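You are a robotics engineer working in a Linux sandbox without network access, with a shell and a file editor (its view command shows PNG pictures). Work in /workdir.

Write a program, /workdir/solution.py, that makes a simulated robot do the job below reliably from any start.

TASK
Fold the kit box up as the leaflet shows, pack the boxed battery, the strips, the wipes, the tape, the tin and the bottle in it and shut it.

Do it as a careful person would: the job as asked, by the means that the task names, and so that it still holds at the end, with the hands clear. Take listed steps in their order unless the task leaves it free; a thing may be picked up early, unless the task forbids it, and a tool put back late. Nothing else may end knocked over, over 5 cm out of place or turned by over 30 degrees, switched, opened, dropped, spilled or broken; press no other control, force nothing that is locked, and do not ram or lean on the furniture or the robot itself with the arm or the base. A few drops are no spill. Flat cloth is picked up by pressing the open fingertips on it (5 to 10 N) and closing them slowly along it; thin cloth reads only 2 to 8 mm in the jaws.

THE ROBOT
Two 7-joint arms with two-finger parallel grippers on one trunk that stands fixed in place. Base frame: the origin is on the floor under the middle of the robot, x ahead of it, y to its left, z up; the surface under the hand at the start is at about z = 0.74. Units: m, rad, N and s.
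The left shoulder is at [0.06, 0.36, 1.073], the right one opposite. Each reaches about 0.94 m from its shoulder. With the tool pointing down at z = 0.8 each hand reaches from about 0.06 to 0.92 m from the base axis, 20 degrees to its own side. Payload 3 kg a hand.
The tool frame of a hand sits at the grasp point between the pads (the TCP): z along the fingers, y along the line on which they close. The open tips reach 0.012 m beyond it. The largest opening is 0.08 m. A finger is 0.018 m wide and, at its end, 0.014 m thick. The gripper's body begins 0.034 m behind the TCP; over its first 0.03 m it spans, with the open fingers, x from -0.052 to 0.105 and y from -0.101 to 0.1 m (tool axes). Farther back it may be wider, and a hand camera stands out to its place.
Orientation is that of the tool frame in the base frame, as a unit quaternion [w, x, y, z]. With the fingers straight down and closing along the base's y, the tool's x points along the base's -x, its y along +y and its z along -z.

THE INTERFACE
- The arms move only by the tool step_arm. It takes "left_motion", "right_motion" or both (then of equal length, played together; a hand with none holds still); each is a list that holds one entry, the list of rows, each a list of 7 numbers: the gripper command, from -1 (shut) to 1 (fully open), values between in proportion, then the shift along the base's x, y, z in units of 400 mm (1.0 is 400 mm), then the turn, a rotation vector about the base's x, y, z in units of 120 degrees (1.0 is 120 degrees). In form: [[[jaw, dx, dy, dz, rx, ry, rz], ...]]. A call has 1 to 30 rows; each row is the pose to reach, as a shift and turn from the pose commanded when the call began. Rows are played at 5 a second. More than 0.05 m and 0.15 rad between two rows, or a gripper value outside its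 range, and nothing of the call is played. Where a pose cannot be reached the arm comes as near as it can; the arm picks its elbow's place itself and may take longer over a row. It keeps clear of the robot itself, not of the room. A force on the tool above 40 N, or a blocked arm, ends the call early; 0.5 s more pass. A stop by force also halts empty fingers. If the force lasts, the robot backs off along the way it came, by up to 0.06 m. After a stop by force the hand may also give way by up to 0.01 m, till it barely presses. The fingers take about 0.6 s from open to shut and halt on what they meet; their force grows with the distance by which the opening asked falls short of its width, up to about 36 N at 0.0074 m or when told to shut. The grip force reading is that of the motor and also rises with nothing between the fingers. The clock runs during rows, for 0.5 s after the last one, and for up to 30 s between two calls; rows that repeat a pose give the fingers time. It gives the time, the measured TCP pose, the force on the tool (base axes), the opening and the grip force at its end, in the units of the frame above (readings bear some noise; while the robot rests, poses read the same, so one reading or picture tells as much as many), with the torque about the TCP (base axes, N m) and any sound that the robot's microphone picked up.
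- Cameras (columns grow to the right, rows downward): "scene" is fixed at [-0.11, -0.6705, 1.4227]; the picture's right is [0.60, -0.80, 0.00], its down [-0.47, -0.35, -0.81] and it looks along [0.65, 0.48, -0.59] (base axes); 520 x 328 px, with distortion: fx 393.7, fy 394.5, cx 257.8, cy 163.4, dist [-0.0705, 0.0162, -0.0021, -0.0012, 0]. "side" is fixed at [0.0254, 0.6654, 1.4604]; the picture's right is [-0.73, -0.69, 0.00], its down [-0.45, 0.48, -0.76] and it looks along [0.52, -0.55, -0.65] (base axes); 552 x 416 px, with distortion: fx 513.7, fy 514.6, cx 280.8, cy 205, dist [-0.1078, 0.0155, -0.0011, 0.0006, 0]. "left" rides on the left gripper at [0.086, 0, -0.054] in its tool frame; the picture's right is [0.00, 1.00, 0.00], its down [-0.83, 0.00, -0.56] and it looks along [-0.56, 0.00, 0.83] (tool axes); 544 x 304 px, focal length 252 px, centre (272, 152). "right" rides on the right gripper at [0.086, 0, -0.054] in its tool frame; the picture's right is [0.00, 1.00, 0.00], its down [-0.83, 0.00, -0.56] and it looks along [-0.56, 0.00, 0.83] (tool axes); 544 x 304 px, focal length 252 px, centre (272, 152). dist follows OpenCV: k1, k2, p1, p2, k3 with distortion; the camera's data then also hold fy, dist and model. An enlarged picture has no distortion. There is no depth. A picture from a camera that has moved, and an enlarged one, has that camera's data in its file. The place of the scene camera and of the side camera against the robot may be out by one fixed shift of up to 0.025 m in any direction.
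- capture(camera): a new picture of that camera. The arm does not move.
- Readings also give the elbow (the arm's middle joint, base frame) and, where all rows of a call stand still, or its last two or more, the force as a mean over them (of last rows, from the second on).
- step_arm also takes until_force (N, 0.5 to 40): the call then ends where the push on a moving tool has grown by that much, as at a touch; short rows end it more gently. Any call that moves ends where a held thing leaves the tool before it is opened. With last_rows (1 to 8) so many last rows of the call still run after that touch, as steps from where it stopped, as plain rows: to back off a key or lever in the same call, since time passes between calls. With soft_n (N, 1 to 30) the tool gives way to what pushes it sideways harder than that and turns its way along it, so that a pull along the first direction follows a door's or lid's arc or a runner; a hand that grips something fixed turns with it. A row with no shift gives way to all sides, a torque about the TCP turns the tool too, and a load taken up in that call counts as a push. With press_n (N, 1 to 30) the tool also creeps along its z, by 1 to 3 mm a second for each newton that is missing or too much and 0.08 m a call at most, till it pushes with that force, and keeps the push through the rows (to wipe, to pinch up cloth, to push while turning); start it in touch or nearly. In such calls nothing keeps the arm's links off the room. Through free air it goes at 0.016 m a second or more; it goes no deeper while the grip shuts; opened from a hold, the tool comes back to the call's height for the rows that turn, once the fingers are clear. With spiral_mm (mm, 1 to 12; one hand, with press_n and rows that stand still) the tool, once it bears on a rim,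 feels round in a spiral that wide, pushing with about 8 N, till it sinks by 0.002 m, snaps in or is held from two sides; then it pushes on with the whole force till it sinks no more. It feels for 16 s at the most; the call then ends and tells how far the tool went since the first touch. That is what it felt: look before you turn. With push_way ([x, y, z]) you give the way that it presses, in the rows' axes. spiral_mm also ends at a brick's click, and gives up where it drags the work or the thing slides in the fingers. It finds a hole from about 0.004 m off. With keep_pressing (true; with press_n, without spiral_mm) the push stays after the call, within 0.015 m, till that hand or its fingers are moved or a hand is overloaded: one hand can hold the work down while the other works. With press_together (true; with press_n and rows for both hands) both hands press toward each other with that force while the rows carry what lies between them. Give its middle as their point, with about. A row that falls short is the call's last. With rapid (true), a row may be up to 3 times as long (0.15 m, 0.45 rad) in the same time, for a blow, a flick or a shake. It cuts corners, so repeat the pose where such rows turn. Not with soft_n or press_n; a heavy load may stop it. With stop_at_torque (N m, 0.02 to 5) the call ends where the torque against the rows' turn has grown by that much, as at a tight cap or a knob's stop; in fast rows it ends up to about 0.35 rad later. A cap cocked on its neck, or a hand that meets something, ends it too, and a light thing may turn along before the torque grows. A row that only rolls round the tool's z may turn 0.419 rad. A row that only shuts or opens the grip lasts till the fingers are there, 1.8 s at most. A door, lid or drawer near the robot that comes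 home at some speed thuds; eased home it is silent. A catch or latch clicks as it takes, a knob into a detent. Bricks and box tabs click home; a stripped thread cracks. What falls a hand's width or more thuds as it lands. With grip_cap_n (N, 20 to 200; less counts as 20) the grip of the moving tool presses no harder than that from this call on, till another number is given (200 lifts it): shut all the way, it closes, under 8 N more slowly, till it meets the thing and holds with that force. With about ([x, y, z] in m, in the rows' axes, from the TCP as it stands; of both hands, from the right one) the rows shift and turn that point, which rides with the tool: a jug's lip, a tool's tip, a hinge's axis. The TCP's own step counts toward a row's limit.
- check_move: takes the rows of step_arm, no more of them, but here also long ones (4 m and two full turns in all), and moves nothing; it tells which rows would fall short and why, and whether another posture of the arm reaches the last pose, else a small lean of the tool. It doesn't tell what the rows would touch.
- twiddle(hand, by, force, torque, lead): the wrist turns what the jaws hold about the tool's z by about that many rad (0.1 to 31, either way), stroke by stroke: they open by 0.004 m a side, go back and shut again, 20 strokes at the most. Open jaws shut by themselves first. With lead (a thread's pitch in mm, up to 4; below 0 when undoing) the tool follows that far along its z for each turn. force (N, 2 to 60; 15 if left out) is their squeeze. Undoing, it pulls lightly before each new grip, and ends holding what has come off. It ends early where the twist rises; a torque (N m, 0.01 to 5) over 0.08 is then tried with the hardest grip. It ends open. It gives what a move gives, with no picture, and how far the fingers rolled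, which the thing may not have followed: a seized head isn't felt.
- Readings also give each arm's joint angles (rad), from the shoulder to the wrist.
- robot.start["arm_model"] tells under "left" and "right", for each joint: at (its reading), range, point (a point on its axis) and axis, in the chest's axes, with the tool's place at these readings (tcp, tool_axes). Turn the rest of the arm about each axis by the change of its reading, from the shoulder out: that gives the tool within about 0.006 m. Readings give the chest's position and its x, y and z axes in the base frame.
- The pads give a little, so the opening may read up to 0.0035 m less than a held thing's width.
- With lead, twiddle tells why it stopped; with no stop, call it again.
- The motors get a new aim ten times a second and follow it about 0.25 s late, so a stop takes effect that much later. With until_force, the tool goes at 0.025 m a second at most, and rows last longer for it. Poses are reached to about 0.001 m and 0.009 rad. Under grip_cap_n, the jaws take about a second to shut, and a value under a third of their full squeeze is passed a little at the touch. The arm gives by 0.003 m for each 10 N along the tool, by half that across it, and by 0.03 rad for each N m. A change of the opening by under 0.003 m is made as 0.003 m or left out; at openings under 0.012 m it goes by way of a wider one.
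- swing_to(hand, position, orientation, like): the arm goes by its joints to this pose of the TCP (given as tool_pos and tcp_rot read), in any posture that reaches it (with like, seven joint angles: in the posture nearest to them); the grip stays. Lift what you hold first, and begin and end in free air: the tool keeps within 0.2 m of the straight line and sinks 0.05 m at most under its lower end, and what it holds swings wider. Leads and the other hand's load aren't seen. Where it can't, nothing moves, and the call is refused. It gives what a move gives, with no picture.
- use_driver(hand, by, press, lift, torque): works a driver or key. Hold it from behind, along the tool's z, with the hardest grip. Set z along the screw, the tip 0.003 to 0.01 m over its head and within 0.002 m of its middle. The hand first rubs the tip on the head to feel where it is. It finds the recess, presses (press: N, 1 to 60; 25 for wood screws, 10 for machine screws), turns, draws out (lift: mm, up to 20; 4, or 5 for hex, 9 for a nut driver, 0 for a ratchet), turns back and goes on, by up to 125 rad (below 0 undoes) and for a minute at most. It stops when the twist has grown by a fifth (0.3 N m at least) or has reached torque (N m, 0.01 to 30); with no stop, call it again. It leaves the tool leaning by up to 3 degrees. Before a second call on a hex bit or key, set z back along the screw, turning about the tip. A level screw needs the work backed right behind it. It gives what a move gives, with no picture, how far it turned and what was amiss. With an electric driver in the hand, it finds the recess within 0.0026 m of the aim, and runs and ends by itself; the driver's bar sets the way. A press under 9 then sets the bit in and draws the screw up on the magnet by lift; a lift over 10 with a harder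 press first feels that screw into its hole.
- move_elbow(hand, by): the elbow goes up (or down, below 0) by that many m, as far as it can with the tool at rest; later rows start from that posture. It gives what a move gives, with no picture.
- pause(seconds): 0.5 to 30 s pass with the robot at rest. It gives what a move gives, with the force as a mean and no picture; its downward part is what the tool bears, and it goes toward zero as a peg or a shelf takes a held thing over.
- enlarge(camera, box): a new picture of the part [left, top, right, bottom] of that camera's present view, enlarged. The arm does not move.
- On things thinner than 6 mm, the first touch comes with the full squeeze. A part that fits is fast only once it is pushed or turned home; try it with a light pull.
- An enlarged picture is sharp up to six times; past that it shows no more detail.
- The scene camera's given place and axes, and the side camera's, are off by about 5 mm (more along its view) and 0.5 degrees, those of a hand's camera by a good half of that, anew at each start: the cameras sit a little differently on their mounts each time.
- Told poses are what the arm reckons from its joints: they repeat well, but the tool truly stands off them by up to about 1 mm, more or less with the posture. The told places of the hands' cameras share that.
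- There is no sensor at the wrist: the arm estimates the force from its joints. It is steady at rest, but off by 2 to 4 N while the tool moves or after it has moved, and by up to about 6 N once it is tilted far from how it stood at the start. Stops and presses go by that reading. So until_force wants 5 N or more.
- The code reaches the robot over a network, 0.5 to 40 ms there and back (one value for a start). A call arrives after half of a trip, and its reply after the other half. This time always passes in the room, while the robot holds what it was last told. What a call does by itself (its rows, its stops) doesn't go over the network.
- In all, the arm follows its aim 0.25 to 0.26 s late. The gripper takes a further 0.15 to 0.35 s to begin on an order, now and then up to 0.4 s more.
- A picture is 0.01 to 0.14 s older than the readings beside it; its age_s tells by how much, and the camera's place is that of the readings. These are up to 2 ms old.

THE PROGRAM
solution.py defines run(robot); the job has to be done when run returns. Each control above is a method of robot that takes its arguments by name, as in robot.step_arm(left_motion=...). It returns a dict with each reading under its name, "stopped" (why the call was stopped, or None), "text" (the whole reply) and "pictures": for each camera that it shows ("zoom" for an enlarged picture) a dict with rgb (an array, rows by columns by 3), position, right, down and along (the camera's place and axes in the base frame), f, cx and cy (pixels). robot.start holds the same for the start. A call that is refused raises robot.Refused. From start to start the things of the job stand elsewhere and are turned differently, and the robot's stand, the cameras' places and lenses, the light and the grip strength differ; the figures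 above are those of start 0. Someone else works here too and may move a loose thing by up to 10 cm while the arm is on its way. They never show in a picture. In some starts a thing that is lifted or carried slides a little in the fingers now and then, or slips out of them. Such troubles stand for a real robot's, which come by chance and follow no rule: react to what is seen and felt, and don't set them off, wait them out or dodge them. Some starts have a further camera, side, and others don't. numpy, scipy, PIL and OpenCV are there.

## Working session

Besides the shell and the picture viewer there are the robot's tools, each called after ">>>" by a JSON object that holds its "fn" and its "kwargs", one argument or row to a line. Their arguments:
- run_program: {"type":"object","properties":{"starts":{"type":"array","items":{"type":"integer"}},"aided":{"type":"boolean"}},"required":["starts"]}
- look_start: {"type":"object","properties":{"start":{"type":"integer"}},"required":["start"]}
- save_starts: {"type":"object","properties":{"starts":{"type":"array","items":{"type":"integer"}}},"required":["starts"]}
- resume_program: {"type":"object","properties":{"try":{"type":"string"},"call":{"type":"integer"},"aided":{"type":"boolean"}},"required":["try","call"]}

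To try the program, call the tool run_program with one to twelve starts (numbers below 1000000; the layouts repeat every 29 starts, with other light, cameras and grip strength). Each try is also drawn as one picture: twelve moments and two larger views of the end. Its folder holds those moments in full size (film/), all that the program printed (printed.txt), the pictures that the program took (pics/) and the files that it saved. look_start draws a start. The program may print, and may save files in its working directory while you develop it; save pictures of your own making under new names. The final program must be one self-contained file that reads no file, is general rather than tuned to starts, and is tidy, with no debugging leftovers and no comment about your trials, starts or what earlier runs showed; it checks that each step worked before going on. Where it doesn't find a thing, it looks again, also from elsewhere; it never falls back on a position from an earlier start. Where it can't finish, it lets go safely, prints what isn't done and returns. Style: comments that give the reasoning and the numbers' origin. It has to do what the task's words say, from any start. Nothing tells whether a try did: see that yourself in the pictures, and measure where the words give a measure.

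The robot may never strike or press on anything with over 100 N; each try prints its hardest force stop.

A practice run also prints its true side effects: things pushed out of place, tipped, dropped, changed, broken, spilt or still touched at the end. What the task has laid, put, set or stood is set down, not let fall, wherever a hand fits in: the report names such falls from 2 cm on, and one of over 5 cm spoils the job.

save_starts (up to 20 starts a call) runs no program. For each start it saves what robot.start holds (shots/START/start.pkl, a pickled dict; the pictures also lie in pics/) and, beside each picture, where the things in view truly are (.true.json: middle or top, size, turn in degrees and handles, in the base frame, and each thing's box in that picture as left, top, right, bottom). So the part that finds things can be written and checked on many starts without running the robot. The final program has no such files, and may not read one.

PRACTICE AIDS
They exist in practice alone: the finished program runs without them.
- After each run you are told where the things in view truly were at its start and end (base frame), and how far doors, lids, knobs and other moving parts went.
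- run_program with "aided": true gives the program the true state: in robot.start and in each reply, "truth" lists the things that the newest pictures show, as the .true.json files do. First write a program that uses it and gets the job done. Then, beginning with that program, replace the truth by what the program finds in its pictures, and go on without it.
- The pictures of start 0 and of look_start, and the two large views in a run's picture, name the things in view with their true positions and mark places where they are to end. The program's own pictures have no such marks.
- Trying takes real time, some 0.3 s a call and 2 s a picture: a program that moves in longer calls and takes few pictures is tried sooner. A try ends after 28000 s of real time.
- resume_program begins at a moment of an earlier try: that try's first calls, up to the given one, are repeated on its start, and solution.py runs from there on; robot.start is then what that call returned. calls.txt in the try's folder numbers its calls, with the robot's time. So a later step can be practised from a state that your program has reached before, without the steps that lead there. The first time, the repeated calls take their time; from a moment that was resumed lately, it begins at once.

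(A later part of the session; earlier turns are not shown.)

```bash
cd /workdir; sed -n 1,330p dev/job.py
```

```text
# ---------------------------------------------------------------- the job

# Fingertips, attitude and opening of each hand for the first looks. The cameras face three ways, which shows their
# errors on the mounts, and the fingers hide other parts of the table when open than when shut.
SURVEY = (((380, 260, 1140), (180, 12, 0), (380, -300, 1140), (180, 12, 0), 80),
          ((380, 260, 1140), (180, 12, 0), (380, -300, 1140), (180, 12, 0), 0),
          ((520, 170, 1080), (90, 0, 0), (520, -230, 1080), (270, 0, 0), 0),
          ((720, 300, 1090), (20, 15, 200), (720, -350, 1090), (340, 15, 160), 80))
SECOND_LOOK = (((620, 380, 1090), (180, 10, 0), (620, -430, 1090), (180, 10, 0), 80),
               ((480, 420, 1060), (90, 20, 270), (480, -480, 1060), (270, 20, 90), 80),
               ((780, 330, 1090), (90, 10, 270), (780, -380, 1090), (270, 10, 90), 80))
# Where each item goes (u, v, heading of its length): one layer, with 6 mm around it and the fingers as it is set
# down in this order, and clear of where the wings and the flap come in.
SLOTS = {'battery': (-40, -26, 0), 'strips': (-5, 40, 90), 'wipes': (50, 5, 0),
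         'tape': (53, -47, 90), 'tin': (54, 54, 90), 'bottle': (-60, 40, 90)}
# The fingertips take an item 7 mm above its foot, which puts the pads on the middle of its sides.
GRIP_HEIGHT = 7.0
# `rise` is the fingertips' height over the item's middle. A plain grasp is upright and across the item's width.
Grasp = collections.namedtuple('Grasp', 'cost hand R rise width opening plain')
# A pose that costs more than this is out of the arm's reach, or the hand would meet something.
TOO_DEAR = 55


def on_chain(front, top, inner, r):
    """The point on the inner wall's outside that lies r from its crease, with the three creases at these angles."""
    def along(a):
        return np.array([0, -cos(a), sin(a)])
    slope = front + top + inner
    return [0, -89, 1.5] + 50 * along(front) + 7 * along(front + top) + r * along(slope) + 1.5 * along(slope - 90)


class Job:
    """F is the hand at the box's front wall, B the one at its lid. Places are in the box's axes unless said otherwise."""

    def __init__(self, robot):
        self.robot, self.arms = robot, Arms(robot)
        self.mounts = {hand: np.zeros(6) for hand in HANDS}
        self.folds, self.items, self.held, self.dropped, self.done = {}, {}, {}, set(), []
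        self.attempt, self.misses, self.holding = 0, [], np.zeros(3)

    # ------------------------------------------------------------ looking

    def view(self, hand):
        picture = self.robot.capture(camera=hand)['pictures'][hand]
        keep(self, picture, hand)  # DEV
        return View(picture, hand, self.mounts[hand], robot_parts(self.arms.last))

    def look_round(self, stations):
        views = []
        for left, left_attitude, right, right_attitude, opening in stations:
            ways = {}
            for hand, p, angles in (('left', left, left_attitude), ('right', right, right_attitude)):
                q, Q = self.arms.aim[hand]
                # Each new attempt looks from a little elsewhere.
                p = p + heading(100 * self.attempt) * 35 * (self.attempt > 0)
                ways[hand] = [(np.r_[q[:2], max(q[2], 1060)], Q), (p, attitude(*angles), opening)]
            self.arms.go(ways)
            views += [self.view(hand) for hand in HANDS]
        return views

    def survey(self):
        """Finds the blank, and by its known outline the cameras' errors; then the table's edge, the leaflet and the items."""
        views = self.look_round(SURVEY)
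        fit = fit_box(views[:4], search_box(views[:4], Frame(500, 0, 0), {}, range(0, 360, 6)), {}, {})
        mounts = {hand: np.zeros(6) for hand in HANDS}
        fit = fit_box(views, fit.place, {}, {}, mounts, (8, 4, 3, 3))
        log('survey', fit.share, mounts)  # DEV
        if fit.share < 0.85:
            raise Upset('the blank is not seen at one place in all the pictures')
        mirror = abs(wrap(fit.place.yaw)) < 90
        self.mounts, self.box = mounts, Frame(*fit.place.origin[:2], fit.place.yaw, mirror)
        self.F, self.B = HANDS[::-1] if mirror else HANDS
        self.edge, self.leaflet = find_table_edge(views, self.box), find_leaflet(views, self.box)
        if self.edge is None or self.leaflet is None:
            raise Upset("the table's edge or the leaflet is not seen")
        self.find_items(views, ITEMS)
        if len(self.items) < len(ITEMS):
            views += self.look_round(SECOND_LOOK)
            self.find_items(views, ITEMS)
        self.clutter = find_clutter(views, self.box, self.leaflet, self.edge, self.items)
        # Between the outermost things that lie on it, there is surely table.
        ys = [spot.middle[1] for spot in self.items.values()] + list(self.box.point([(0, -190, 0), (0, 300, 0)])[:, 1])
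        self.span = min(ys) - 10, max(ys) + 10
        log('edge', np.round(self.edge, 2), 'leaflet', self.leaflet.middle.round(), 'clutter', len(self.clutter) // 3, {n: s.middle[:2].round().tolist() for n, s in self.items.items()})  # DEV
        # A close look tells a camera's shift on its mount from its turn.
        self.arms.go({hand: [(np.array([480.0, y, 1060]), attitude(180))] for hand, y in zip(HANDS, (250, -250))})
        self.hover({self.F: ((40, -110), attitude(0), 0), self.B: ((40, 230), attitude(0), 0)})
        views, mounts = views[:8] + [self.view(hand) for hand in HANDS], dict(mounts)
        fit = fit_box(views, self.box, {}, {}, mounts, (6, 4, 3))
        log('survey', fit.share, mounts)  # DEV
        if fit.share > 0.93:
            self.mounts, self.box = mounts, fit.place

    def find_items(self, views, names, radius=np.inf):
        """Notes where the pictures show these items lying flat; answers with those that they don't show."""
        missing = []
        for name in names:
            def possible(p):
                return self.could_lie(p) and (name not in self.items or np.linalg.norm(p - self.items[name].middle) < radius)

            spot = agree(views, name, TABLE + CARD * (name in self.done), possible)
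            if spot:
                level = TABLE + CARD * (abs(self.box.local(spot.middle)[:2]) < (106, 89)).all()
                self.items[name] = spot._replace(middle=np.r_[spot.middle[:2], level + ITEMS[name][2] / 2])
            else:
                missing.append(name)
        return missing

    def could_lie(self, p):
        """On the table and not on the leaflet; higher than on edge only on the box."""
        borne = (p[..., 2] < TABLE + 36) | (abs(self.box.local(p)[..., :2] - (0, 100)) < (130, 215)).all(-1)
        return borne & (p[..., 0] - self.edge[0] - self.edge[1] * p[..., 1] > -10) & (self.leaflet.gap(p) > 10)

    def loose(self):
        return {name: spot for name, spot in self.items.items() if name not in self.done and not self.in_tray(name)}

    def in_tray(self, name):
        return 'front' in self.done and (abs(self.box.local(self.items[name].middle)[:2]) < (106, 89)).all()

    def settle(self, place):
        """Notes the box's new place; what lies in it has gone along."""
        for name, spot in self.items.items():
            if self.in_tray(name):
                self.items[name] = spot._replace(middle=place.point(self.box.local(spot.middle)), yaw=spot.yaw + place.yaw - self.box.yaw)
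        self.box = place

    def stand_back(self):
        """Both hands go up to where their cameras, between them, see all of the box."""
        goals, height = {self.F: np.array([100, -110, 260]), self.B: np.array([100, 230, 260])}, self.top() + 40
        tips = {hand: self.tip(hand) for hand in HANDS}
        self.arms.go({hand: [self.box.pose([p[0], p[1], max(p[2], height)], R)] for hand, (p, R) in tips.items()})
        # The hand that stands more in the other's way goes first.
        for hand in sorted(HANDS, key=lambda h: np.linalg.norm((tips[h][0] - goals[other(h)])[:2])):
            self.arms.go({hand: [self.box.pose(goals[hand], attitude(0, 12, 180)) + (0,)]})
            self.arms.unwind(hand)

    def inspect(self, *guesses):
        """Measures the box's place and folds. Each guess names folds that may have changed, and what they may be now."""
        self.stand_back()
        views, unsure = [self.view(hand) for hand in HANDS], {name for guess in guesses for name in guess}
        slack = {**dict.fromkeys(self.folds, 1.5), **dict.fromkeys(unsure, 30)}
        for far in (False, True):
            fits, place = [], self.box
            for guess in guesses or ({},):
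                folds = {**self.folds, **guess}
                for span in (40, 10) if far else ():
                    place = search_box(views, place, folds, place.yaw + np.linspace(-span, span, 17))
                fits.append(fit_box(views, place, folds, slack))
            fit = min(fits, key=lambda f: f.misfit)
            seen(self, 'inspect', fit, views)  # DEV
            if fit.share > 0.8 and fit.unsure < 1.5:
                self.settle(fit.place)
                self.folds.update({name: fit.folds[name] for name in unsure})
                self.find_items(views, self.loose(), 130)
                return views
        raise Upset('the box is not seen as it should be')

    def check(self, *hands):
        """A look from where the hands are now, to be sure that the box still lies there, and to the millimetre."""
        views = [self.view(hand) for hand in hands or HANDS]
        fit = fit_box(views, self.box, self.folds, {name: 1 for name in self.folds}, reaches=(12, 6, 4, 3), off=3)
        seen(self, 'check', fit, views)  # DEV
        if fit.share < (0.4 if self.attempt else 0.55):
            raise Upset('the box has moved')
        self.settle(fit.place)
        return views

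    # ------------------------------------------------------------ simple moves

    def tip(self, hand, part=TIP):
        return self.box.unpose(self.arms.aim[hand], part)

    def top(self):
        """The height of the box's highest point, with the walls' 53 mm as the least."""
        return max(53, box_points(self.box, self.folds)[:, 2].max() - TABLE)

    def lift(self, hand, height=90):
        p, R = self.tip(hand)
        self.arms.move(hand, self.box.pose([p[0], p[1], max(p[2], height)], R), free=True)

    def hover(self, goals, height=None):
        """Brings each hand over its goal (place, attitude, opening), by way of a height that clears the box."""
        ways, height = {}, height or self.top() + 37
        for hand, (p, R, opening) in goals.items():
            q, Q = self.tip(hand)
            ways[hand] = [self.box.pose([q[0], q[1], max(q[2], height)], Q), self.box.pose([p[0], p[1], height], R) + (opening,)]
        self.arms.go(ways)

    def descend(self, hand, p, R, part=TIP):
        """At 90 mm/s, so that meeting something unforeseen ends in a moderate force."""
        self.arms.move(hand, self.box.pose(p, R, part), step=18, free=True)

    def touch(self, hand, p, R, part=TIP, deeper=3.0):
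        """Feels down for the card at p and answers with its height. The force reading may jump as a move begins."""
        for _ in range(3):
            through = self.arms.move(hand, self.box.pose(p - UP * deeper, R, part), step=1.5, until_force=7, may_stop=True)
            height = self.box.unpose(self.arms.pose(hand), part)[0][2]
            if through or height < p[2] + 1.5:
                break
        if abs(height - p[2]) > 3:
            raise Upset('the card is not felt where it should be')
        self.arms.aim[hand] = self.box.pose([p[0], p[1], height], R, part)
        return height

    def bear(self, hand):
        """Presses with the holding force and goes on doing so. The arm's give adds a sideways push, which is corrected."""
        arms = self.arms
        for share in (0, 1, 1):
            p, R = arms.aim[hand]
            # Sideways, the force changes by 2 to 3 N for each mm.
            shift = share * np.clip((arms.force(hand) + self.holding) * [1, 1, 0] / 3, -5, 5)
            arms.press(hand, [(p + shift, R)] * 3, -self.holding[2], [0, 0, -1], keep_pressing=True, may_stop=True)

    def hold_for(self, holder, u, v, R, force, hand, p, Q, opening=0):
        """One hand pins the card to the table with its shut fingers, while the other waits over its work at p."""
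        self.hover({holder: ((u, v), R, 0), hand: (p, Q, opening)})
        self.check()
        self.hover({holder: ((u, v), R, 0)})
        spot = np.array([u, v, CARD + (block((-9, 9), (-13, 13), (0,)) @ R[2]).max()])
        self.descend(holder, spot + UP * 5, R)
        self.touch(holder, spot, R)
        # The table's friction alone would not bear the work's push, so the holder also pushes toward the other hand.
        toward = heading(90 * round(bearing(np.array(p[:2]) - (u, v)) / 90))
        self.holding = force * (self.box.axes @ toward / 5 - UP)
        self.bear(holder)
        show(self, 'holding', holder)  # DEV
        self.check(hand)

    # ------------------------------------------------------------ folding

    def meet_edge(self, hand, holder, edge, out, R, part, push):
        """Sets the side of the shut fingers against a flat panel's edge, hard enough to lift it by friction."""
        arms, at, o = self.arms, self.box.pose, heading(out)
        # The arm's height is unsure by 1 mm and the card is 3 mm thick, so its top is felt first, where table bears it.
        overhang = self.on_table(edge) < -15
        gauge = edge - o * (-12 if overhang else 9 + np.clip(4 - self.on_table(edge), 0, 20))
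        # The hand goes across low down, where its wrist passes under the other arm.
        p, Q = self.tip(hand, part)
        arms.go({hand: [at([p[0], p[1], 30], Q, part), at(gauge + UP * 30, R, part)]})
        self.descend(hand, gauge + UP * 7, R, part)
        top = 0 if overhang else self.touch(hand, gauge + UP * CARD, R, part)
        arms.move(hand, at(gauge + UP * (top + 3), R, part), at(edge + o * 5 + UP * (top + 3), R, part), step=8)
        arms.move(hand, *[at(edge + o * 5 + UP * (top - d), R, part) for d in (0, 1, 1.6, 2.2)], may_stop=True)
        show(self, f'down {top:.1f}', hand)  # DEV
        if arms.force(holder)[2] < -0.5 * self.holding[2]:
            self.bear(holder)
        arms.move(hand, at(edge - o * 0.5 + UP * (top - 2.2), R, part), step=2, may_stop=True)
        # The press overshoots by a share of what is missing, so it is built up in steps.
        for force in np.linspace(8, push, 2 + (push > 15)):
            arms.press(hand, [arms.aim[hand]] * 4, force, self.box.way(-o))
        show(self, 'preload', hand, holder)  # DEV
        return top - 2.2

    def on_table(self, p):
        x, y, _ = self.box.point(p)
        return x - self.edge[0] - self.edge[1] * y

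    def fold_panel(self, name, hand, holder, crease, aside, length, camera, angle, lean=0):
        """Lifts a flat panel by its edge and pushes it over to `angle`; held there for 6 s, it stays at 0.6 of that.

        The hard pushes go through `crease`, in line with the holder, or they would spin the box. The last part is
        done `aside` from there, where the two hands can pass each other.
        """
        arms, at, out = self.arms, self.box.pose, PANELS[name][2]
        crease, o, R, way = np.r_[crease, 0.0], heading(out), attitude(camera), self.box.way(-heading(out))
        part, now = TIP + np.array([9, 13, 0]) * np.round(R.T @ -o), self.folds.get(name, 0)

        def rise(p, a, start):
            return at(p + UP * length * (sin(a) - sin(start)) - o * length * (cos(start) - cos(a)), R, part)

        if now < 9:
            # The crease takes up to 6.5 N at the edge, and friction gives half of the push. That carries the edge to
            # 32 degrees, from where it springs back to 12 mm above the table: enough for the finger's side.
            push = 22 if name == 'flap' else 16 if name == 'near wing' else 20
            low = self.meet_edge(hand, holder, crease + o * length, out, R, part, push)
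            p = self.tip(hand, part)[0]
            arms.press(hand, [rise(p, a, 0) for a in [*np.arange(1, 10, 1.25), *range(10, 33, 2)] + [32] * 6], push, way)
            show(self, 'lifted', hand)  # DEV
            q = self.box.unpose(arms.pose(hand), part)[0]
            give = (q - crease) @ o - np.sqrt(max(length ** 2 - (q[2] - low) ** 2, 0))
            if abs(give) > 14:
                raise Upset(f'the {name} did not come up')
            crease, now = crease + o * (give + 1), 12
            clear = crease + o * (length + 7) + UP * (q[2] + 8)
            arms.move(hand, at(q + o * 3 + UP * 8, R, part), at(clear, R, part), at(clear + aside, R, part), step=20, free=True)
        else:
            self.hover({hand: (crease + aside + o * (length * cos(min(now, 85)) + 22), R, 0)}, 60)
        crease = crease + aside
        p = crease + o * (length * cos(min(now, 85)) + 3.5) + UP * max(2.5, length * sin(now) - 12)
        arms.move(hand, at(p + o * 3, R, part), at(p, R, part), step=15, may_stop=True)
        if now < 50:
            arms.press(hand, [rise(p, a, now) for a in [now] * 5 + [*np.arange(now + 2, 61, 3)]], 10, way)
        show(self, '58', hand)  # DEV
        # Up to the vertical the edge rests on the finger's side; beyond it the finger's corner bears 12 mm from the edge.
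        r = length - 12
        arc = [at(crease + o * (length * cos(a) + 1.5) + UP * (length * sin(a) - 11.5), R, part) for a in (68, 76, 84) if a > now - 4]
        over = [at(crease + o * (r * cos(a) + 1.5 * sin(a)) + UP * (1.5 + r * sin(a) - 1.5 * cos(a)),
                   attitude(camera, lean * min(1, (a - 92) / 40), out), part) for a in np.linspace(92, angle, int((angle - 92) / 8) + 1)]
        arms.move(hand, *arc, *over)
        show(self, 'folded', hand)  # DEV
        arms.pause(6)
        arms.move(hand, *over[-2::-2], at(crease + o * 20 + UP * r, R, part), free=True)
        self.folds[name] = 0.58 * angle

    def measure(self, name):
        """A panel that stands upright shows little of its outline and may read too high: it never rests beyond the forecast."""
        forecast = self.folds.get(name, 0)
        # Pushed far over, a side bends its ears back against the flat front and back walls.
        ears = [ear for ear, panel in PANELS.items() if panel[0] == name]
        self.inspect(*[{name: a, **dict.fromkeys(ears, -10 * (a > 70))} for a in (forecast, 45, 15, 0)])
        if forecast > 70:
            self.folds[name] = min(self.folds[name], forecast)

    def expect(self, name, least):
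        self.measure(name)
        if self.folds[name] < least:
            raise Upset(f'the {name} stands at {self.folds[name]:.0f} degrees')

    def fold_side(self, name):
        """A side has to rest upright: if it leans out, its ears stand too high for the inner wall to pass over them."""
        s = 1 if 'near' in name else -1
        # The near side is folded by the hand that it points to, so that the arms don't cross.
        t = -1 if s > 0 and (self.box.axes[1, 0] > 0) ^ (self.F == 'left') ^ (len(self.misses) % 2 == 1) else 1
        hand, holder = (self.F, self.B)[::t]
        if self.folds.get(name, 0) < 72:
            R = attitude(0, 25, 155 * t) if s > 0 else attitude(0, 19, 90)
            self.hold_for(holder, -40 * s, 47 * t, R, 27, hand, (s * 166, -70 * t), attitude(0))
            self.fold_panel(name, hand, holder, (s * 106.5, 34 * t), np.array([0, -104 * t, 0]), 50, 0, 155, 15)
```

```bash
cd /workdir; sed -n 330,720p dev/job.py
```

```text
            self.fold_panel(name, hand, holder, (s * 106.5, 34 * t), np.array([0, -104 * t, 0]), 50, 0, 155, 15)
            self.expect(name, 72)

    def fold_ear(self, name):
        """Pinches an ear and turns it about its crease: a finger's push would bend the side instead."""
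        su, sv = 1 if 'near' in name else -1, 1 if 'back' in name else -1
        arms, (hand, holder) = self.arms, (self.B, self.F)[::sv]
        tilt, start = turn([0, 1, 0], su * 3), max(self.folds.get(name, 0), -8)

        def grip(a, height=31, facing=None):
            spin = tilt @ turn(UP, su * sv * a)
            return [su * 106.5, sv * 85.7, 1.5] + spin @ [0, sv * 38, height], spin @ (R if facing is None else facing)

        def sweep(angles):
            arms.move(hand, *[self.box.pose(*grip(a)) for a in angles])

        def rolled(facing):
            rolls = [wrist_roll(hand, self.box.pose(*grip(a, facing=facing))) for a in (77, start, 77, 154)]
            return abs(np.unwrap(np.radians(rolls))).max()

        # Of the two ways to face the ear, the wrist has room for the whole turn in one.
        R = min(attitude(90), attitude(-90), key=rolled)
        if arms.force(holder)[2] > 12 and self.tip(holder)[0][2] < 12:
            self.hover({hand: (*grip(start), 40)}, 75)
            self.check(hand)
        else:
            self.hold_for(holder, 0, -170 if sv > 0 else 215, attitude(0, 10, -90 * sv), 25, hand, *grip(start), 40)
        self.descend(hand, *grip(start))
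        arms.move(hand, opening=0, grip_cap_n=20)
        show(self, 'pinched', hand)  # DEV
        if not 1.2 < arms.opening(hand) < 6:
            raise Upset(f'the {name} is not between the fingers')
        try:
            sweep(np.arange(start + 7, 154, 7.5).tolist() + [154])
        finally:
            spin = tilt.T @ self.box.unpose(arms.pose(hand))[1] @ R.T
            self.folds[name] = max(start, 0.58 * ((su * sv * bearing(spin[:, 0]) + 90) % 360 - 90))
        arms.pause(6)
        pinched = arms.opening(hand) > 1.2
        sweep(np.linspace(154, 90, 9)[1:])
        arms.move(hand, opening=30)
        arms.move(hand, self.box.pose(*grip(90, 80)), free=True)
        show(self, 'ear released', hand)  # DEV
        if not pinched:
            self.folds[name] = start
            raise Upset(f'the {name} slipped from the fingers')

    def raise_front(self):
        """Front wall, wall top and inner wall lie as one chain. Lifted by its end and held, it stays 25 mm up."""
        arms, hand, R, part = self.arms, self.F, attitude(0), TIP - [0, 13, 0]
        self.hold_for(self.B, 0, 28, attitude(0, 15, 90), 24, hand, (0, -200), R)
        at = self.box.pose
        self.meet_edge(hand, self.B, np.array([0, -194.3, 0]), -90, R, part, 12)
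        # A steady push would buckle the 105 mm chain. Bowed by a few mm, it keeps up 10 N by its own spring.
        p = self.tip(hand, part)[0]
        arms.move(hand, *[at(p + [0, 105 - np.sqrt(105 ** 2 - h * h) + np.interp(h, (3, 40, 73), (0, 3, 5)), h], R, part)
                          for h in [1, 2, 3, 4, 6, 8, *range(10, 74, 3)]])
        show(self, 'lifted', hand)  # DEV
        arms.pause(3)
        p = self.tip(hand, part)[0]
        arms.move(hand, at(p + [0, -4, 8], R, part), at([0, -235, p[2] + 8], R, part), step=20, free=True, may_stop=True)

    def roll_front(self):
        """Pushes the front wall up, then the wall top and the inner wall over the ears and down into the tray."""
        arms, hand, rest = self.arms, self.F, self.chain()
        start = sum(rest)

        def pushing(slope, inward=0):
            """The leading finger on the inner wall's outside, when that has turned by `slope` in all."""
            # The crease with the longest lever gives first: the front wall until the ears stop it, then the wall top.
            load = np.clip((slope - start) / 26, 0, 1)
            top, inner = rest[1] + 11 * load, rest[2] + np.interp(slope, (110, 150), (8, 14)) * load
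            # The front wall bends the ears in. Sliding toward the crease, the finger's friction eases that, and beyond
            # 150 degrees it draws the wall back, so that the ears spring out from under the inner wall.
            front = min(slope - top - inner, np.interp(slope, (150, 172), (92, 86)))
            top = min(slope - front - inner, max(79, top))
            p = on_chain(front, top, slope - front - top, np.interp(slope, (92, 150), (42, 34)) if slope > 90 else 48.3)
            if slope <= 90:
                p += [0, inward * np.interp(slope, (start + 15, max(start + 16, 80)), (1, 0)), -np.interp(slope, (30, 70, 90), (14, 12, 6.3))]
                p[2] = max(p[2], 2.5)
            # The hand leans in, so that the finger keeps its lever when the inner wall comes down on the ears.
            lean, opening = np.interp(slope, (135, 173, 208, 222), (0, 25, 42, 45)), np.interp(slope, (98, 125), (0, 50))
            return self.box.pose(p, attitude(0, lean, 90), TIP - [0, opening / 2 + 13, 0]) + (opening,)

        def straddling(inner, outer, w, lean=0):
            return self.box.pose([0, inner, w], attitude(0, lean, 90), TIP - [0, (inner - outer) / 2, 0]) + (inner - outer,)

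        p, R = self.box.unpose(pushing(start)[:2])
        p += 12 * np.array([0, -sin(max(start, 90)), -cos(max(start, 90))])
        self.hold_for(self.B, 0, 260, attitude(0, 12, 90), 15, hand, p, R, pushing(start)[2])
        self.descend(hand, p, R)
        inward = 0
        if start < 60:
            # Friction has to carry the end until the push turns the wall by itself.
            arms.move(hand, pushing(start, -2), step=4)
            arms.press(hand, [arms.aim[hand]] * 5, 7, self.box.way([0, 1, 0]))
            inward = np.clip((arms.aim[hand][0] - pushing(start)[0]) @ self.box.axes[:, 1], -6, 8)
            show(self, f'engaged {inward:.1f}', hand)  # DEV
        slopes = [*np.arange(start, 90, 4), *np.arange(max(start, 94), 222, 4), 222]
        for k in (70, 90, 110, 130, 150):  # DEV
            if [1 for slope in slopes if k - (70 if k == 70 else 20) < slope <= k]:  # DEV
                arms.move(hand, *[pushing(slope, inward) for slope in slopes if k - (70 if k == 70 else 20) < slope <= k], step=8, twist=3)  # DEV
                show(self, f'roll {k}', hand)  # DEV
        #F arms.move(hand, *[pushing(slope, inward) for slope in slopes if slope <= 150], step=8, twist=3)
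        # From here on the push goes down into the table, and the leaning hand needs the holder's room.
        p, R = self.tip(self.B)
        arms.move(self.B, self.box.pose(p + UP * 30, R), self.box.pose(p + [0, 90, 90], R), free=True)
        for k in (168, 186, 204, 222):  # DEV
            arms.move(hand, *[pushing(slope, inward) for slope in slopes if k - 18 < slope <= k], step=8, twist=3)  # DEV
            show(self, f'roll {k}', hand)  # DEV
        #F arms.move(hand, *[pushing(slope) for slope in slopes if slope > 150], step=8, twist=3)
        # The hand rights itself, one finger inside the inner wall and one outside the front wall.
        arms.move(hand, *[straddling(*state) for state in ((-64, -114, 37, 28), (-61, -106, 33, 12), (-60, -94, 29), (-60, -92, 22),
                                                           (-58, -92, 12), (-66, -92, 12))], step=2.5, twist=2.5)
        show(self, 'rolled', hand)  # DEV

    def latch_front(self):
        """With both walls pinched, the palm presses the wall top down and rocks; eased, the two tabs click into their slots."""
        arms, at, hand, R, down = self.arms, self.box.pose, self.F, attitude(0), [0, 0, -1]
        for rock in (2, 2.5, 3, 3):
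            # The tabs drag on the floor for the last 20 degrees. Each time the inner finger rises, its friction eases them.
            for _ in range(3):
                arms.move(hand, *[at([0, -85.7, 12], attitude(0, 4 * a, 90)) for a in (1, 1, -1, -1) * 2 + (0, 0)],
                          opening=8.3, step=4, grip_cap_n=200, may_stop=True)
                show(self, 'squeezing', hand)  # DEV
                if arms.opening(hand) < 12:
                    break
            arms.move(hand, at([0, -85.7, -1], R), step=1.5, may_stop=True)
            show(self, 'down', hand)  # DEV
            arms.press(hand, [at([0, -85.7, -1], attitude(0, rock * a, 90)) for a in (1, 1, -1, -1) * 3 + (0, 0)], 30, down, may_stop=True)
            show(self, 'rocked', hand)  # DEV
            arms.press(hand, [arms.aim[hand]] * 8, 30, down, opening=12, may_stop=True)
            show(self, 'eased', hand)  # DEV
            arms.move(hand, at([0, -85.7, 12], R), step=4, may_stop=True)
            if arms.clicks >= 2:
                break
        arms.move(hand, opening=70)
        self.lift(hand)

    def chain(self):
        return [self.folds.get(name, 0) for name in ('front', 'top', 'inner')]

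    def fold_front(self):
        """Only tabs that are in their slots keep the front wall upright."""
        # At the first lift the edge lies at the very fingertip and often slips off; it then rests 5 mm up, and the second holds.
        for _ in range(2):
            if on_chain(*self.chain(), 48.3)[2] < 10.5:
                self.raise_front()
                self.inspect(*GUESSES['front'][-2:], dict(front=0, top=0, inner=0))
        if on_chain(*self.chain(), 48.3)[2] < 8:
            raise Upset('the front wall did not come up')
        if self.chain()[0] < 84:
            self.arms.clicks = 0
            self.roll_front()
        else:
            self.hover({self.F: ((0, -81), attitude(0), 45)})
            self.descend(self.F, [0, -81, 12], attitude(0))
        self.latch_front()
        # The wall top bears on the ears, which draws the sides upright.
        self.folds.update({name: 89 for name in self.folds if 'side' in name and self.arms.clicks})
        self.inspect(*GUESSES['front'])
        if self.arms.clicks < 2 or self.folds['front'] < 84:
            raise Upset('the tabs are not in their slots')
        self.folds.update(GUESSES['front'][0])

    def fold_flap(self):
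        """The flap is left short of square, so that it bears on the inner wall: its friction keeps the lid shut."""
        if self.folds.get('flap', 0) < 70:
            self.hold_for(self.F, 0, 195, attitude(-90, 25, -90), 27, self.B, (0, 350), attitude(90))
            self.fold_panel('flap', self.B, self.F, (0, 307), np.zeros(3), 41, 90, 132)
            self.expect('flap', 70)

    def fold_wing(self, name):
        """The wings are left beyond square, so that they pass inside the side walls."""
        if self.folds.get(name, 0) >= 89:
            return
        if 'near' in name:
            self.hold_for(self.F, -82, 224, attitude(-90, 22, -90), 27, self.B, (156, 248), attitude(90))
            self.fold_panel(name, self.B, self.F, (102, 248), np.array([0, 26, 0]), 41.5, 90, 165)
        else:
            # With the hands' bodies along v, they stay clear of the leaflet.
            self.hold_for(self.F, 78, 224, attitude(-90, 22, -90), 27, self.B, (-153, 276), attitude(0))
            self.fold_panel(name, self.B, self.F, (-102, 248), np.array([0, 26, 0]), 41.5, 0, 165, 20)
        self.expect(name, 89)

    def on_lid(self, back, lid, r, R, edge):
        """The finger's point `edge` on the lid's outside, r from its crease; the lid's end rests on its side while it is low."""
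        def along(a):
            return np.array([0, cos(a), sin(a)])
        slope, low = back + lid, back + lid < 90
        p = [0, 89, 1.5] + 50 * along(back) + (168 if low else r) * along(slope) + 1.5 * along(slope - 90)
        return self.box.pose(p, R, TIP + edge - UP * np.interp(slope, (10, 25), (9, 16)) * low)

    def tuck_back_ears(self):
        """An ear that rests short of square overhangs the back wall's crease and jams it. One finger gets it farther than a pinch."""
        for su in (1, -1):
            def behind(a, off=0, w=30):
                p = [su * 106.5, 85.7, w] + turn(UP, su * a) @ [su * (1.5 + off), 42, 0]
                return self.box.pose(p, attitude(90, np.interp(a, (90, 140), (0, 14)), 90), TIP + [-9, 13 * su, 0])

            p, R = self.box.unpose(behind(88, 8))
            self.hover({self.B: (p, R, 0)})
            self.descend(self.B, p, R)
            angles = np.linspace(88, 158, 10)
            self.arms.move(self.B, *[behind(a) for a in angles])
            show(self, 'tucked ear', self.B, self.F)  # DEV
            self.arms.pause(6)
            self.arms.move(self.B, *[behind(a) for a in angles[-2::-2]], behind(88, 4), behind(88, 4, 70))
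            show(self, 'left ear', self.B, self.F)  # DEV
        self.folds.update({'near back ear': 95, 'far back ear': 95})

    def fold_back(self):
        """Raises the back wall against the ears. The lid's weight takes it down to about 30 degrees again."""
        arms, F, B, flap = self.arms, self.F, self.B, self.folds['flap']

        def grip(a):
            return ([0, 89, 1.5] + turn([1, 0, 0], a) @ [0, 218 + 20 * cos(flap), 20 * sin(flap)],
                    turn([1, 0, 0], flap - 90 + min(a, 52)) @ attitude(0))

        def lifting(slope):
            lid = np.interp(slope, (10, 35, 88, 102), (0, 8, 8, 12))
            return self.on_lid(slope - lid, lid, 152, attitude(90, np.interp(slope, (10, 25, 90), (33, 43, 0)), 90), [-9, 0, 0])

        # The empty tray would tip, so F holds it by the front wall.
        start = self.folds.get('back', 0) + self.folds.get('lid', 0)
        self.hover({F: ((0, -85.7), attitude(0), 40), B: ((50, 160), attitude(0), 0)})
        self.check()
        self.descend(F, [0, -85.7, 30], attitude(0))
        arms.move(F, opening=0, grip_cap_n=20)
        if self.folds['far back ear'] < 95 and start < 20:
            self.tuck_back_ears()
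        if start < 14:
            self.hover({B: (*grip(start), 40)})
            self.descend(B, *grip(start))
            arms.move(B, opening=0, grip_cap_n=20)
            show(self, 'pinched', B, F)  # DEV
            if arms.opening(B) < 1.2:
                raise Upset('the flap is not between the fingers')
            arms.move(B, *[self.box.pose(*grip(a)) for a in np.linspace(start, 63, 21)[1:]])
            arms.pause(6)
            arms.move(B, *[self.box.pose(*grip(a)) for a in range(60, 23, -3)])
            arms.move(B, opening=50)
            p, R = self.tip(B)
            arms.move(B, self.box.pose(p - R[:, 2] * 45, R))
            show(self, 'clear', B)  # DEV
        # The finger has to begin under the lid's end: higher up it would push on the flap and buckle the lid.
        start = max(10, start - 8)
        p, R = self.box.unpose(lifting(start))
        self.hover({B: (p + [0, 30, 0], R, 0)}, 160)
        self.descend(B, p + [0, 30, 0], R)
        show(self, 'under', B)  # DEV
        arms.move(B, *[lifting(slope) for slope in np.linspace(start, 88, 9)], lifting(102), step=10)
        show(self, 'up', B)  # DEV
        arms.pause(2)
        arms.move(B, *[lifting(slope) for slope in (88, 75, 60, 48)], step=20)
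        p, R = self.tip(B)
        arms.move(B, self.box.pose(p + [0, 40, 0], R))
        arms.move(F, opening=50)
        self.folds.update(back=30, lid=3)
        self.inspect(*GUESSES['back'])
        # A back wall that jams halfway rests near 14 degrees, and the lid's crease has given instead.
        if self.folds['back'] + self.folds['lid'] * (self.attempt > 1) < 20:
            raise Upset('the back wall did not come up')

    # ------------------------------------------------------------ making room

    def make_room(self):
        """Slides the box to where the hands reach it and clear the leaflet; items that lie in the way go aside first."""
        to_fold = [name for name in STEPS if name not in self.done]
        for _ in range(6):
            goal, blocked, cost = plan_place(self.box, self.folds, to_fold, self.leaflet, self.edge, self.span, self.loose(), self.misses)
            if to_fold[0] == 'back':
                raised = box_points(self.box, {**self.folds, 'back': 33})
                blocked += [name for name, spot in self.loose().items() if self.choose_grasp(name, spot, raised).cost > TOO_DEAR]
            log('plan', goal.origin[:2].round(), round(goal.yaw), blocked, round(cost, 1))  # DEV
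            if blocked:
                self.put_aside(blocked[0], goal)
            elif goal is not self.box:
                self.slide(goal)
            else:
                return
            self.inspect()

    def slide(self, goal):
        """Pressing on the blank doesn't drag it, so it is led by the near side wall."""
        arms, hand, R = self.arms, self.B, turn([0, 1, 0], 6) @ attitude(90)
        # The grip is level with the middle of the weight. Once the lid is raised, it also has to clear that and the items.
        p = np.array([109, -15, 32] if 'back' in self.folds else [109, 50, 22])
        self.park(self.F)
        self.hover({hand: (p, R, 50)})
        self.check()
        self.descend(hand, p, R)
        arms.move(hand, opening=0, grip_cap_n=30)
        show(self, 'pinched', hand)  # DEV
        if not 1.2 < arms.opening(hand) < 12:
            raise Upset('the side wall is not between the fingers')
        now = np.r_[self.box.origin[:2], goal.yaw + wrap(self.box.yaw - goal.yaw)]
        places = [Frame(*slide_way(now, np.r_[goal.origin[:2], goal.yaw], k), goal.mirror) for k in np.linspace(0, 1, 7)]
        try:
            arms.move(hand, *[place.pose(p + UP, R) for place in places], step=6, twist=2, carrying=True)
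        finally:
            self.settle(min(places, key=lambda place: np.linalg.norm(place.pose(p, R)[0] - arms.pose(hand)[0])))
        show(self, 'slid', hand)  # DEV
        arms.move(hand, opening=40)

    # ------------------------------------------------------------ carrying (base frame)

    def obstacles(self, but, card=None):
        """Points on everything but that item; `card` stands for the box's, if it is thought of as lying otherwise."""
        others = [item_points(name, spot) for name, spot in self.items.items() if name != but]
        return np.vstack([box_points(self.box, self.folds) if card is None else card, self.clutter, *others])

    def strain(self, hand, tips, R, opening, points):
        """What a pose costs for being near the end of the arm's reach, or near the points or the leaflet."""
        pose, blocks = (tips - R @ TIP, R), hand_blocks(opening)
        reach, least = stretch(hand, pose)
        cost = 60 * (abs(wrist_roll(hand, pose)) > 160 or not least - 35 < reach < REACH + 5) + max(0, reach - REACH + 20, least - reach) / 4
        # The fingers may graze, as they feel their way down; the body has to keep 6 mm off.
        gap = min(gap_to(points, pose, blocks[:-4]) + 3, gap_to(points, pose, blocks[-4:]) - 3,
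                  self.leaflet.gap(hand_corners(tips, R)).min() - 5)
        return cost + 100 * (gap < 3) + max(0, 14 - gap) / 4

    def choose_grasp(self, name, spot, card=None):
        """The plainest grip that the arm reaches and that keeps the hand off the box, the leaflet and the other things."""
        length, width, height, _ = ITEMS[name]
        hand, axes, points = nearest_hand(spot.middle), item_axes(spot), self.obstacles(name, card)
        points = points[np.linalg.norm((points - spot.middle)[:, :2], axis=1) < 260]
        # Camera's heading, width, and how far the faces are out of line. Up to the 29 degrees that friction bears,
        # an item turns into line as the fingers shut.
        if name in ROUND:
            sides = [(a, width, abs(np.arcsin(heading(a + 90) @ axes[:, 2] * 0.999)) / DEG) for a in range(0, 360, 15)]
        else:
            sides = [(bearing(axes[:, k]) + a + skew, size, np.hypot(skew, np.arcsin(axes[2, k] * 0.999) / DEG))
                     for k, size, skews in [(1, width, (0, 16, -16))] + [(0, length, (0,))] * (name in ('wipes', 'strips'))
                     for a in (90, 270) for skew in skews]
        grasps, best = [], None
        for (camera, across, skew), lean, spare, shallow in itertools.product(sides, (0, 15, -15, 28, -28), (22, 10, 5),
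                                                                             (0,) if spot.tilt is None else (0, 5)):
            cost = abs(wrap(camera - 180)) / 120 + 3 * (lean != 0) + abs(lean) / 15 + 4 * (across != width) + skew / 3 + 60 * (skew > 38)
            cost += {22: 0, 10: 1, 5: 4}[spare] + shallow / 2
            grasps.append(Grasp(cost, hand, attitude(camera, lean, camera), GRIP_HEIGHT - height / 2 + 9 * abs(sin(lean)) + shallow,
                                across, min(across + spare + skew / 2, 80), lean == 0 and across == width))
        for grasp in sorted(grasps, key=lambda g: g.cost):
            if best and grasp.cost >= best.cost:
                break
            cost = grasp.cost + self.strain(hand, spot.middle + UP * grasp.rise, grasp.R, grasp.opening, points)
            best = grasp._replace(cost=cost) if not best or cost < best.cost else best
        return best

    def travel(self, hand, p, R, opening=None):
        """Brings the fingertips to p, everywhere as low as is clear: what slips then doesn't fall far."""
        arms, name, (q, Q) = self.arms, self.held.get(hand), self.arms.aim[hand]
        q, points, opening = q + Q @ TIP, self.obstacles(name), arms.jaw[hand] if opening is None else opening
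        # A flat item hangs 10 mm below the fingertips at most, a tilted one 30.
        load = [(-55, 55, -36, 36, 22 if self.items[name].tilt is None else 42)] if name else []
        blocks = np.vstack([hand_blocks(arms.opening(hand) if name else 80), *load])
        corners, line = np.array([q, p]), self.box.local(np.linspace(q, p, 30))
        if name and self.folds.get('back', 0) > 10 and (abs(line[:, :2] - (0, 200)) < (130, 80)).all(1).any():
            # Down the middle of the raised lid, a thing that slips slides between the ears into the tray.
            corners = np.array([q, *[self.box.point([0, np.clip(v, 100, 300), 0]) for v in line[[0, -1], 1]], p])
        gone = np.r_[0, np.cumsum(np.linalg.norm(np.diff(corners[:, :2], axis=0), axis=1) + 1e-6)]
        turns = [Q] + [row[1] for row in arms.route(hand, [(p - R @ TIP, R)], step=25 * np.linalg.norm(p - q) / gone[-1] + 1)]
        tips = np.column_stack([np.interp(np.linspace(0, gone[-1], len(turns)), gone, along) for along in corners.T])
        for tip, T in zip(tips, turns):
            for tip[2] in TABLE + np.arange(load[0][4] + 23 if name else 70, 330, 8):
                if gap_to(points, (tip - T @ TIP, T), blocks) > 8 and self.leaflet.gap(hand_corners(tip, T)).min() > 8:
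                    break
        # Each row also clears what its neighbours have to, and the way rises and falls by 30 mm a row at most.
        tips[[0, -1], 2] = np.maximum(tips[[0, -1], 2], (q[2] - 30, p[2]))
        apart = abs(np.subtract.outer(*[np.arange(len(tips))] * 2))
        tips[:, 2] = (tips[:, 2] - 30 * np.maximum(apart - 1, 0)).max(1)
        arms.go({hand: [(tip - T @ TIP, T, opening) for tip, T in zip([*tips, p], [*turns, R])]}, carrying=bool(name))

    def park(self, hand):
        """Out of the other hand's way, with the tray in view."""
        p, R = self.tip(hand)
        goal = np.array([max(380, self.box.origin[0] - 100), SHOULDERS[hand][1] + 40 * np.sign(SHOULDERS[hand][1]), TABLE + 290])
        if np.linalg.norm(self.arms.aim[hand][0] - goal) > 30:
            self.arms.go({hand: [self.box.pose([p[0], p[1], max(p[2], self.top() + 40)], R), (goal, attitude(180, 12, 0))]})

    def seek(self, name):
        """Looks for an item that isn't where it was: from above the box, then all over the table."""
        for stations in (None, SURVEY[:2], SURVEY[2:] + SURVEY[:1], SECOND_LOOK + SURVEY[:1]):
            if stations is None:
                self.stand_back()
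            views = self.look_round(stations) if stations else [self.view(hand) for hand in HANDS]
            if not self.find_items(views, [name], np.inf if stations else 200):
                return
        raise Upset(f'the {name} is not seen')

    def approach(self, name):
```

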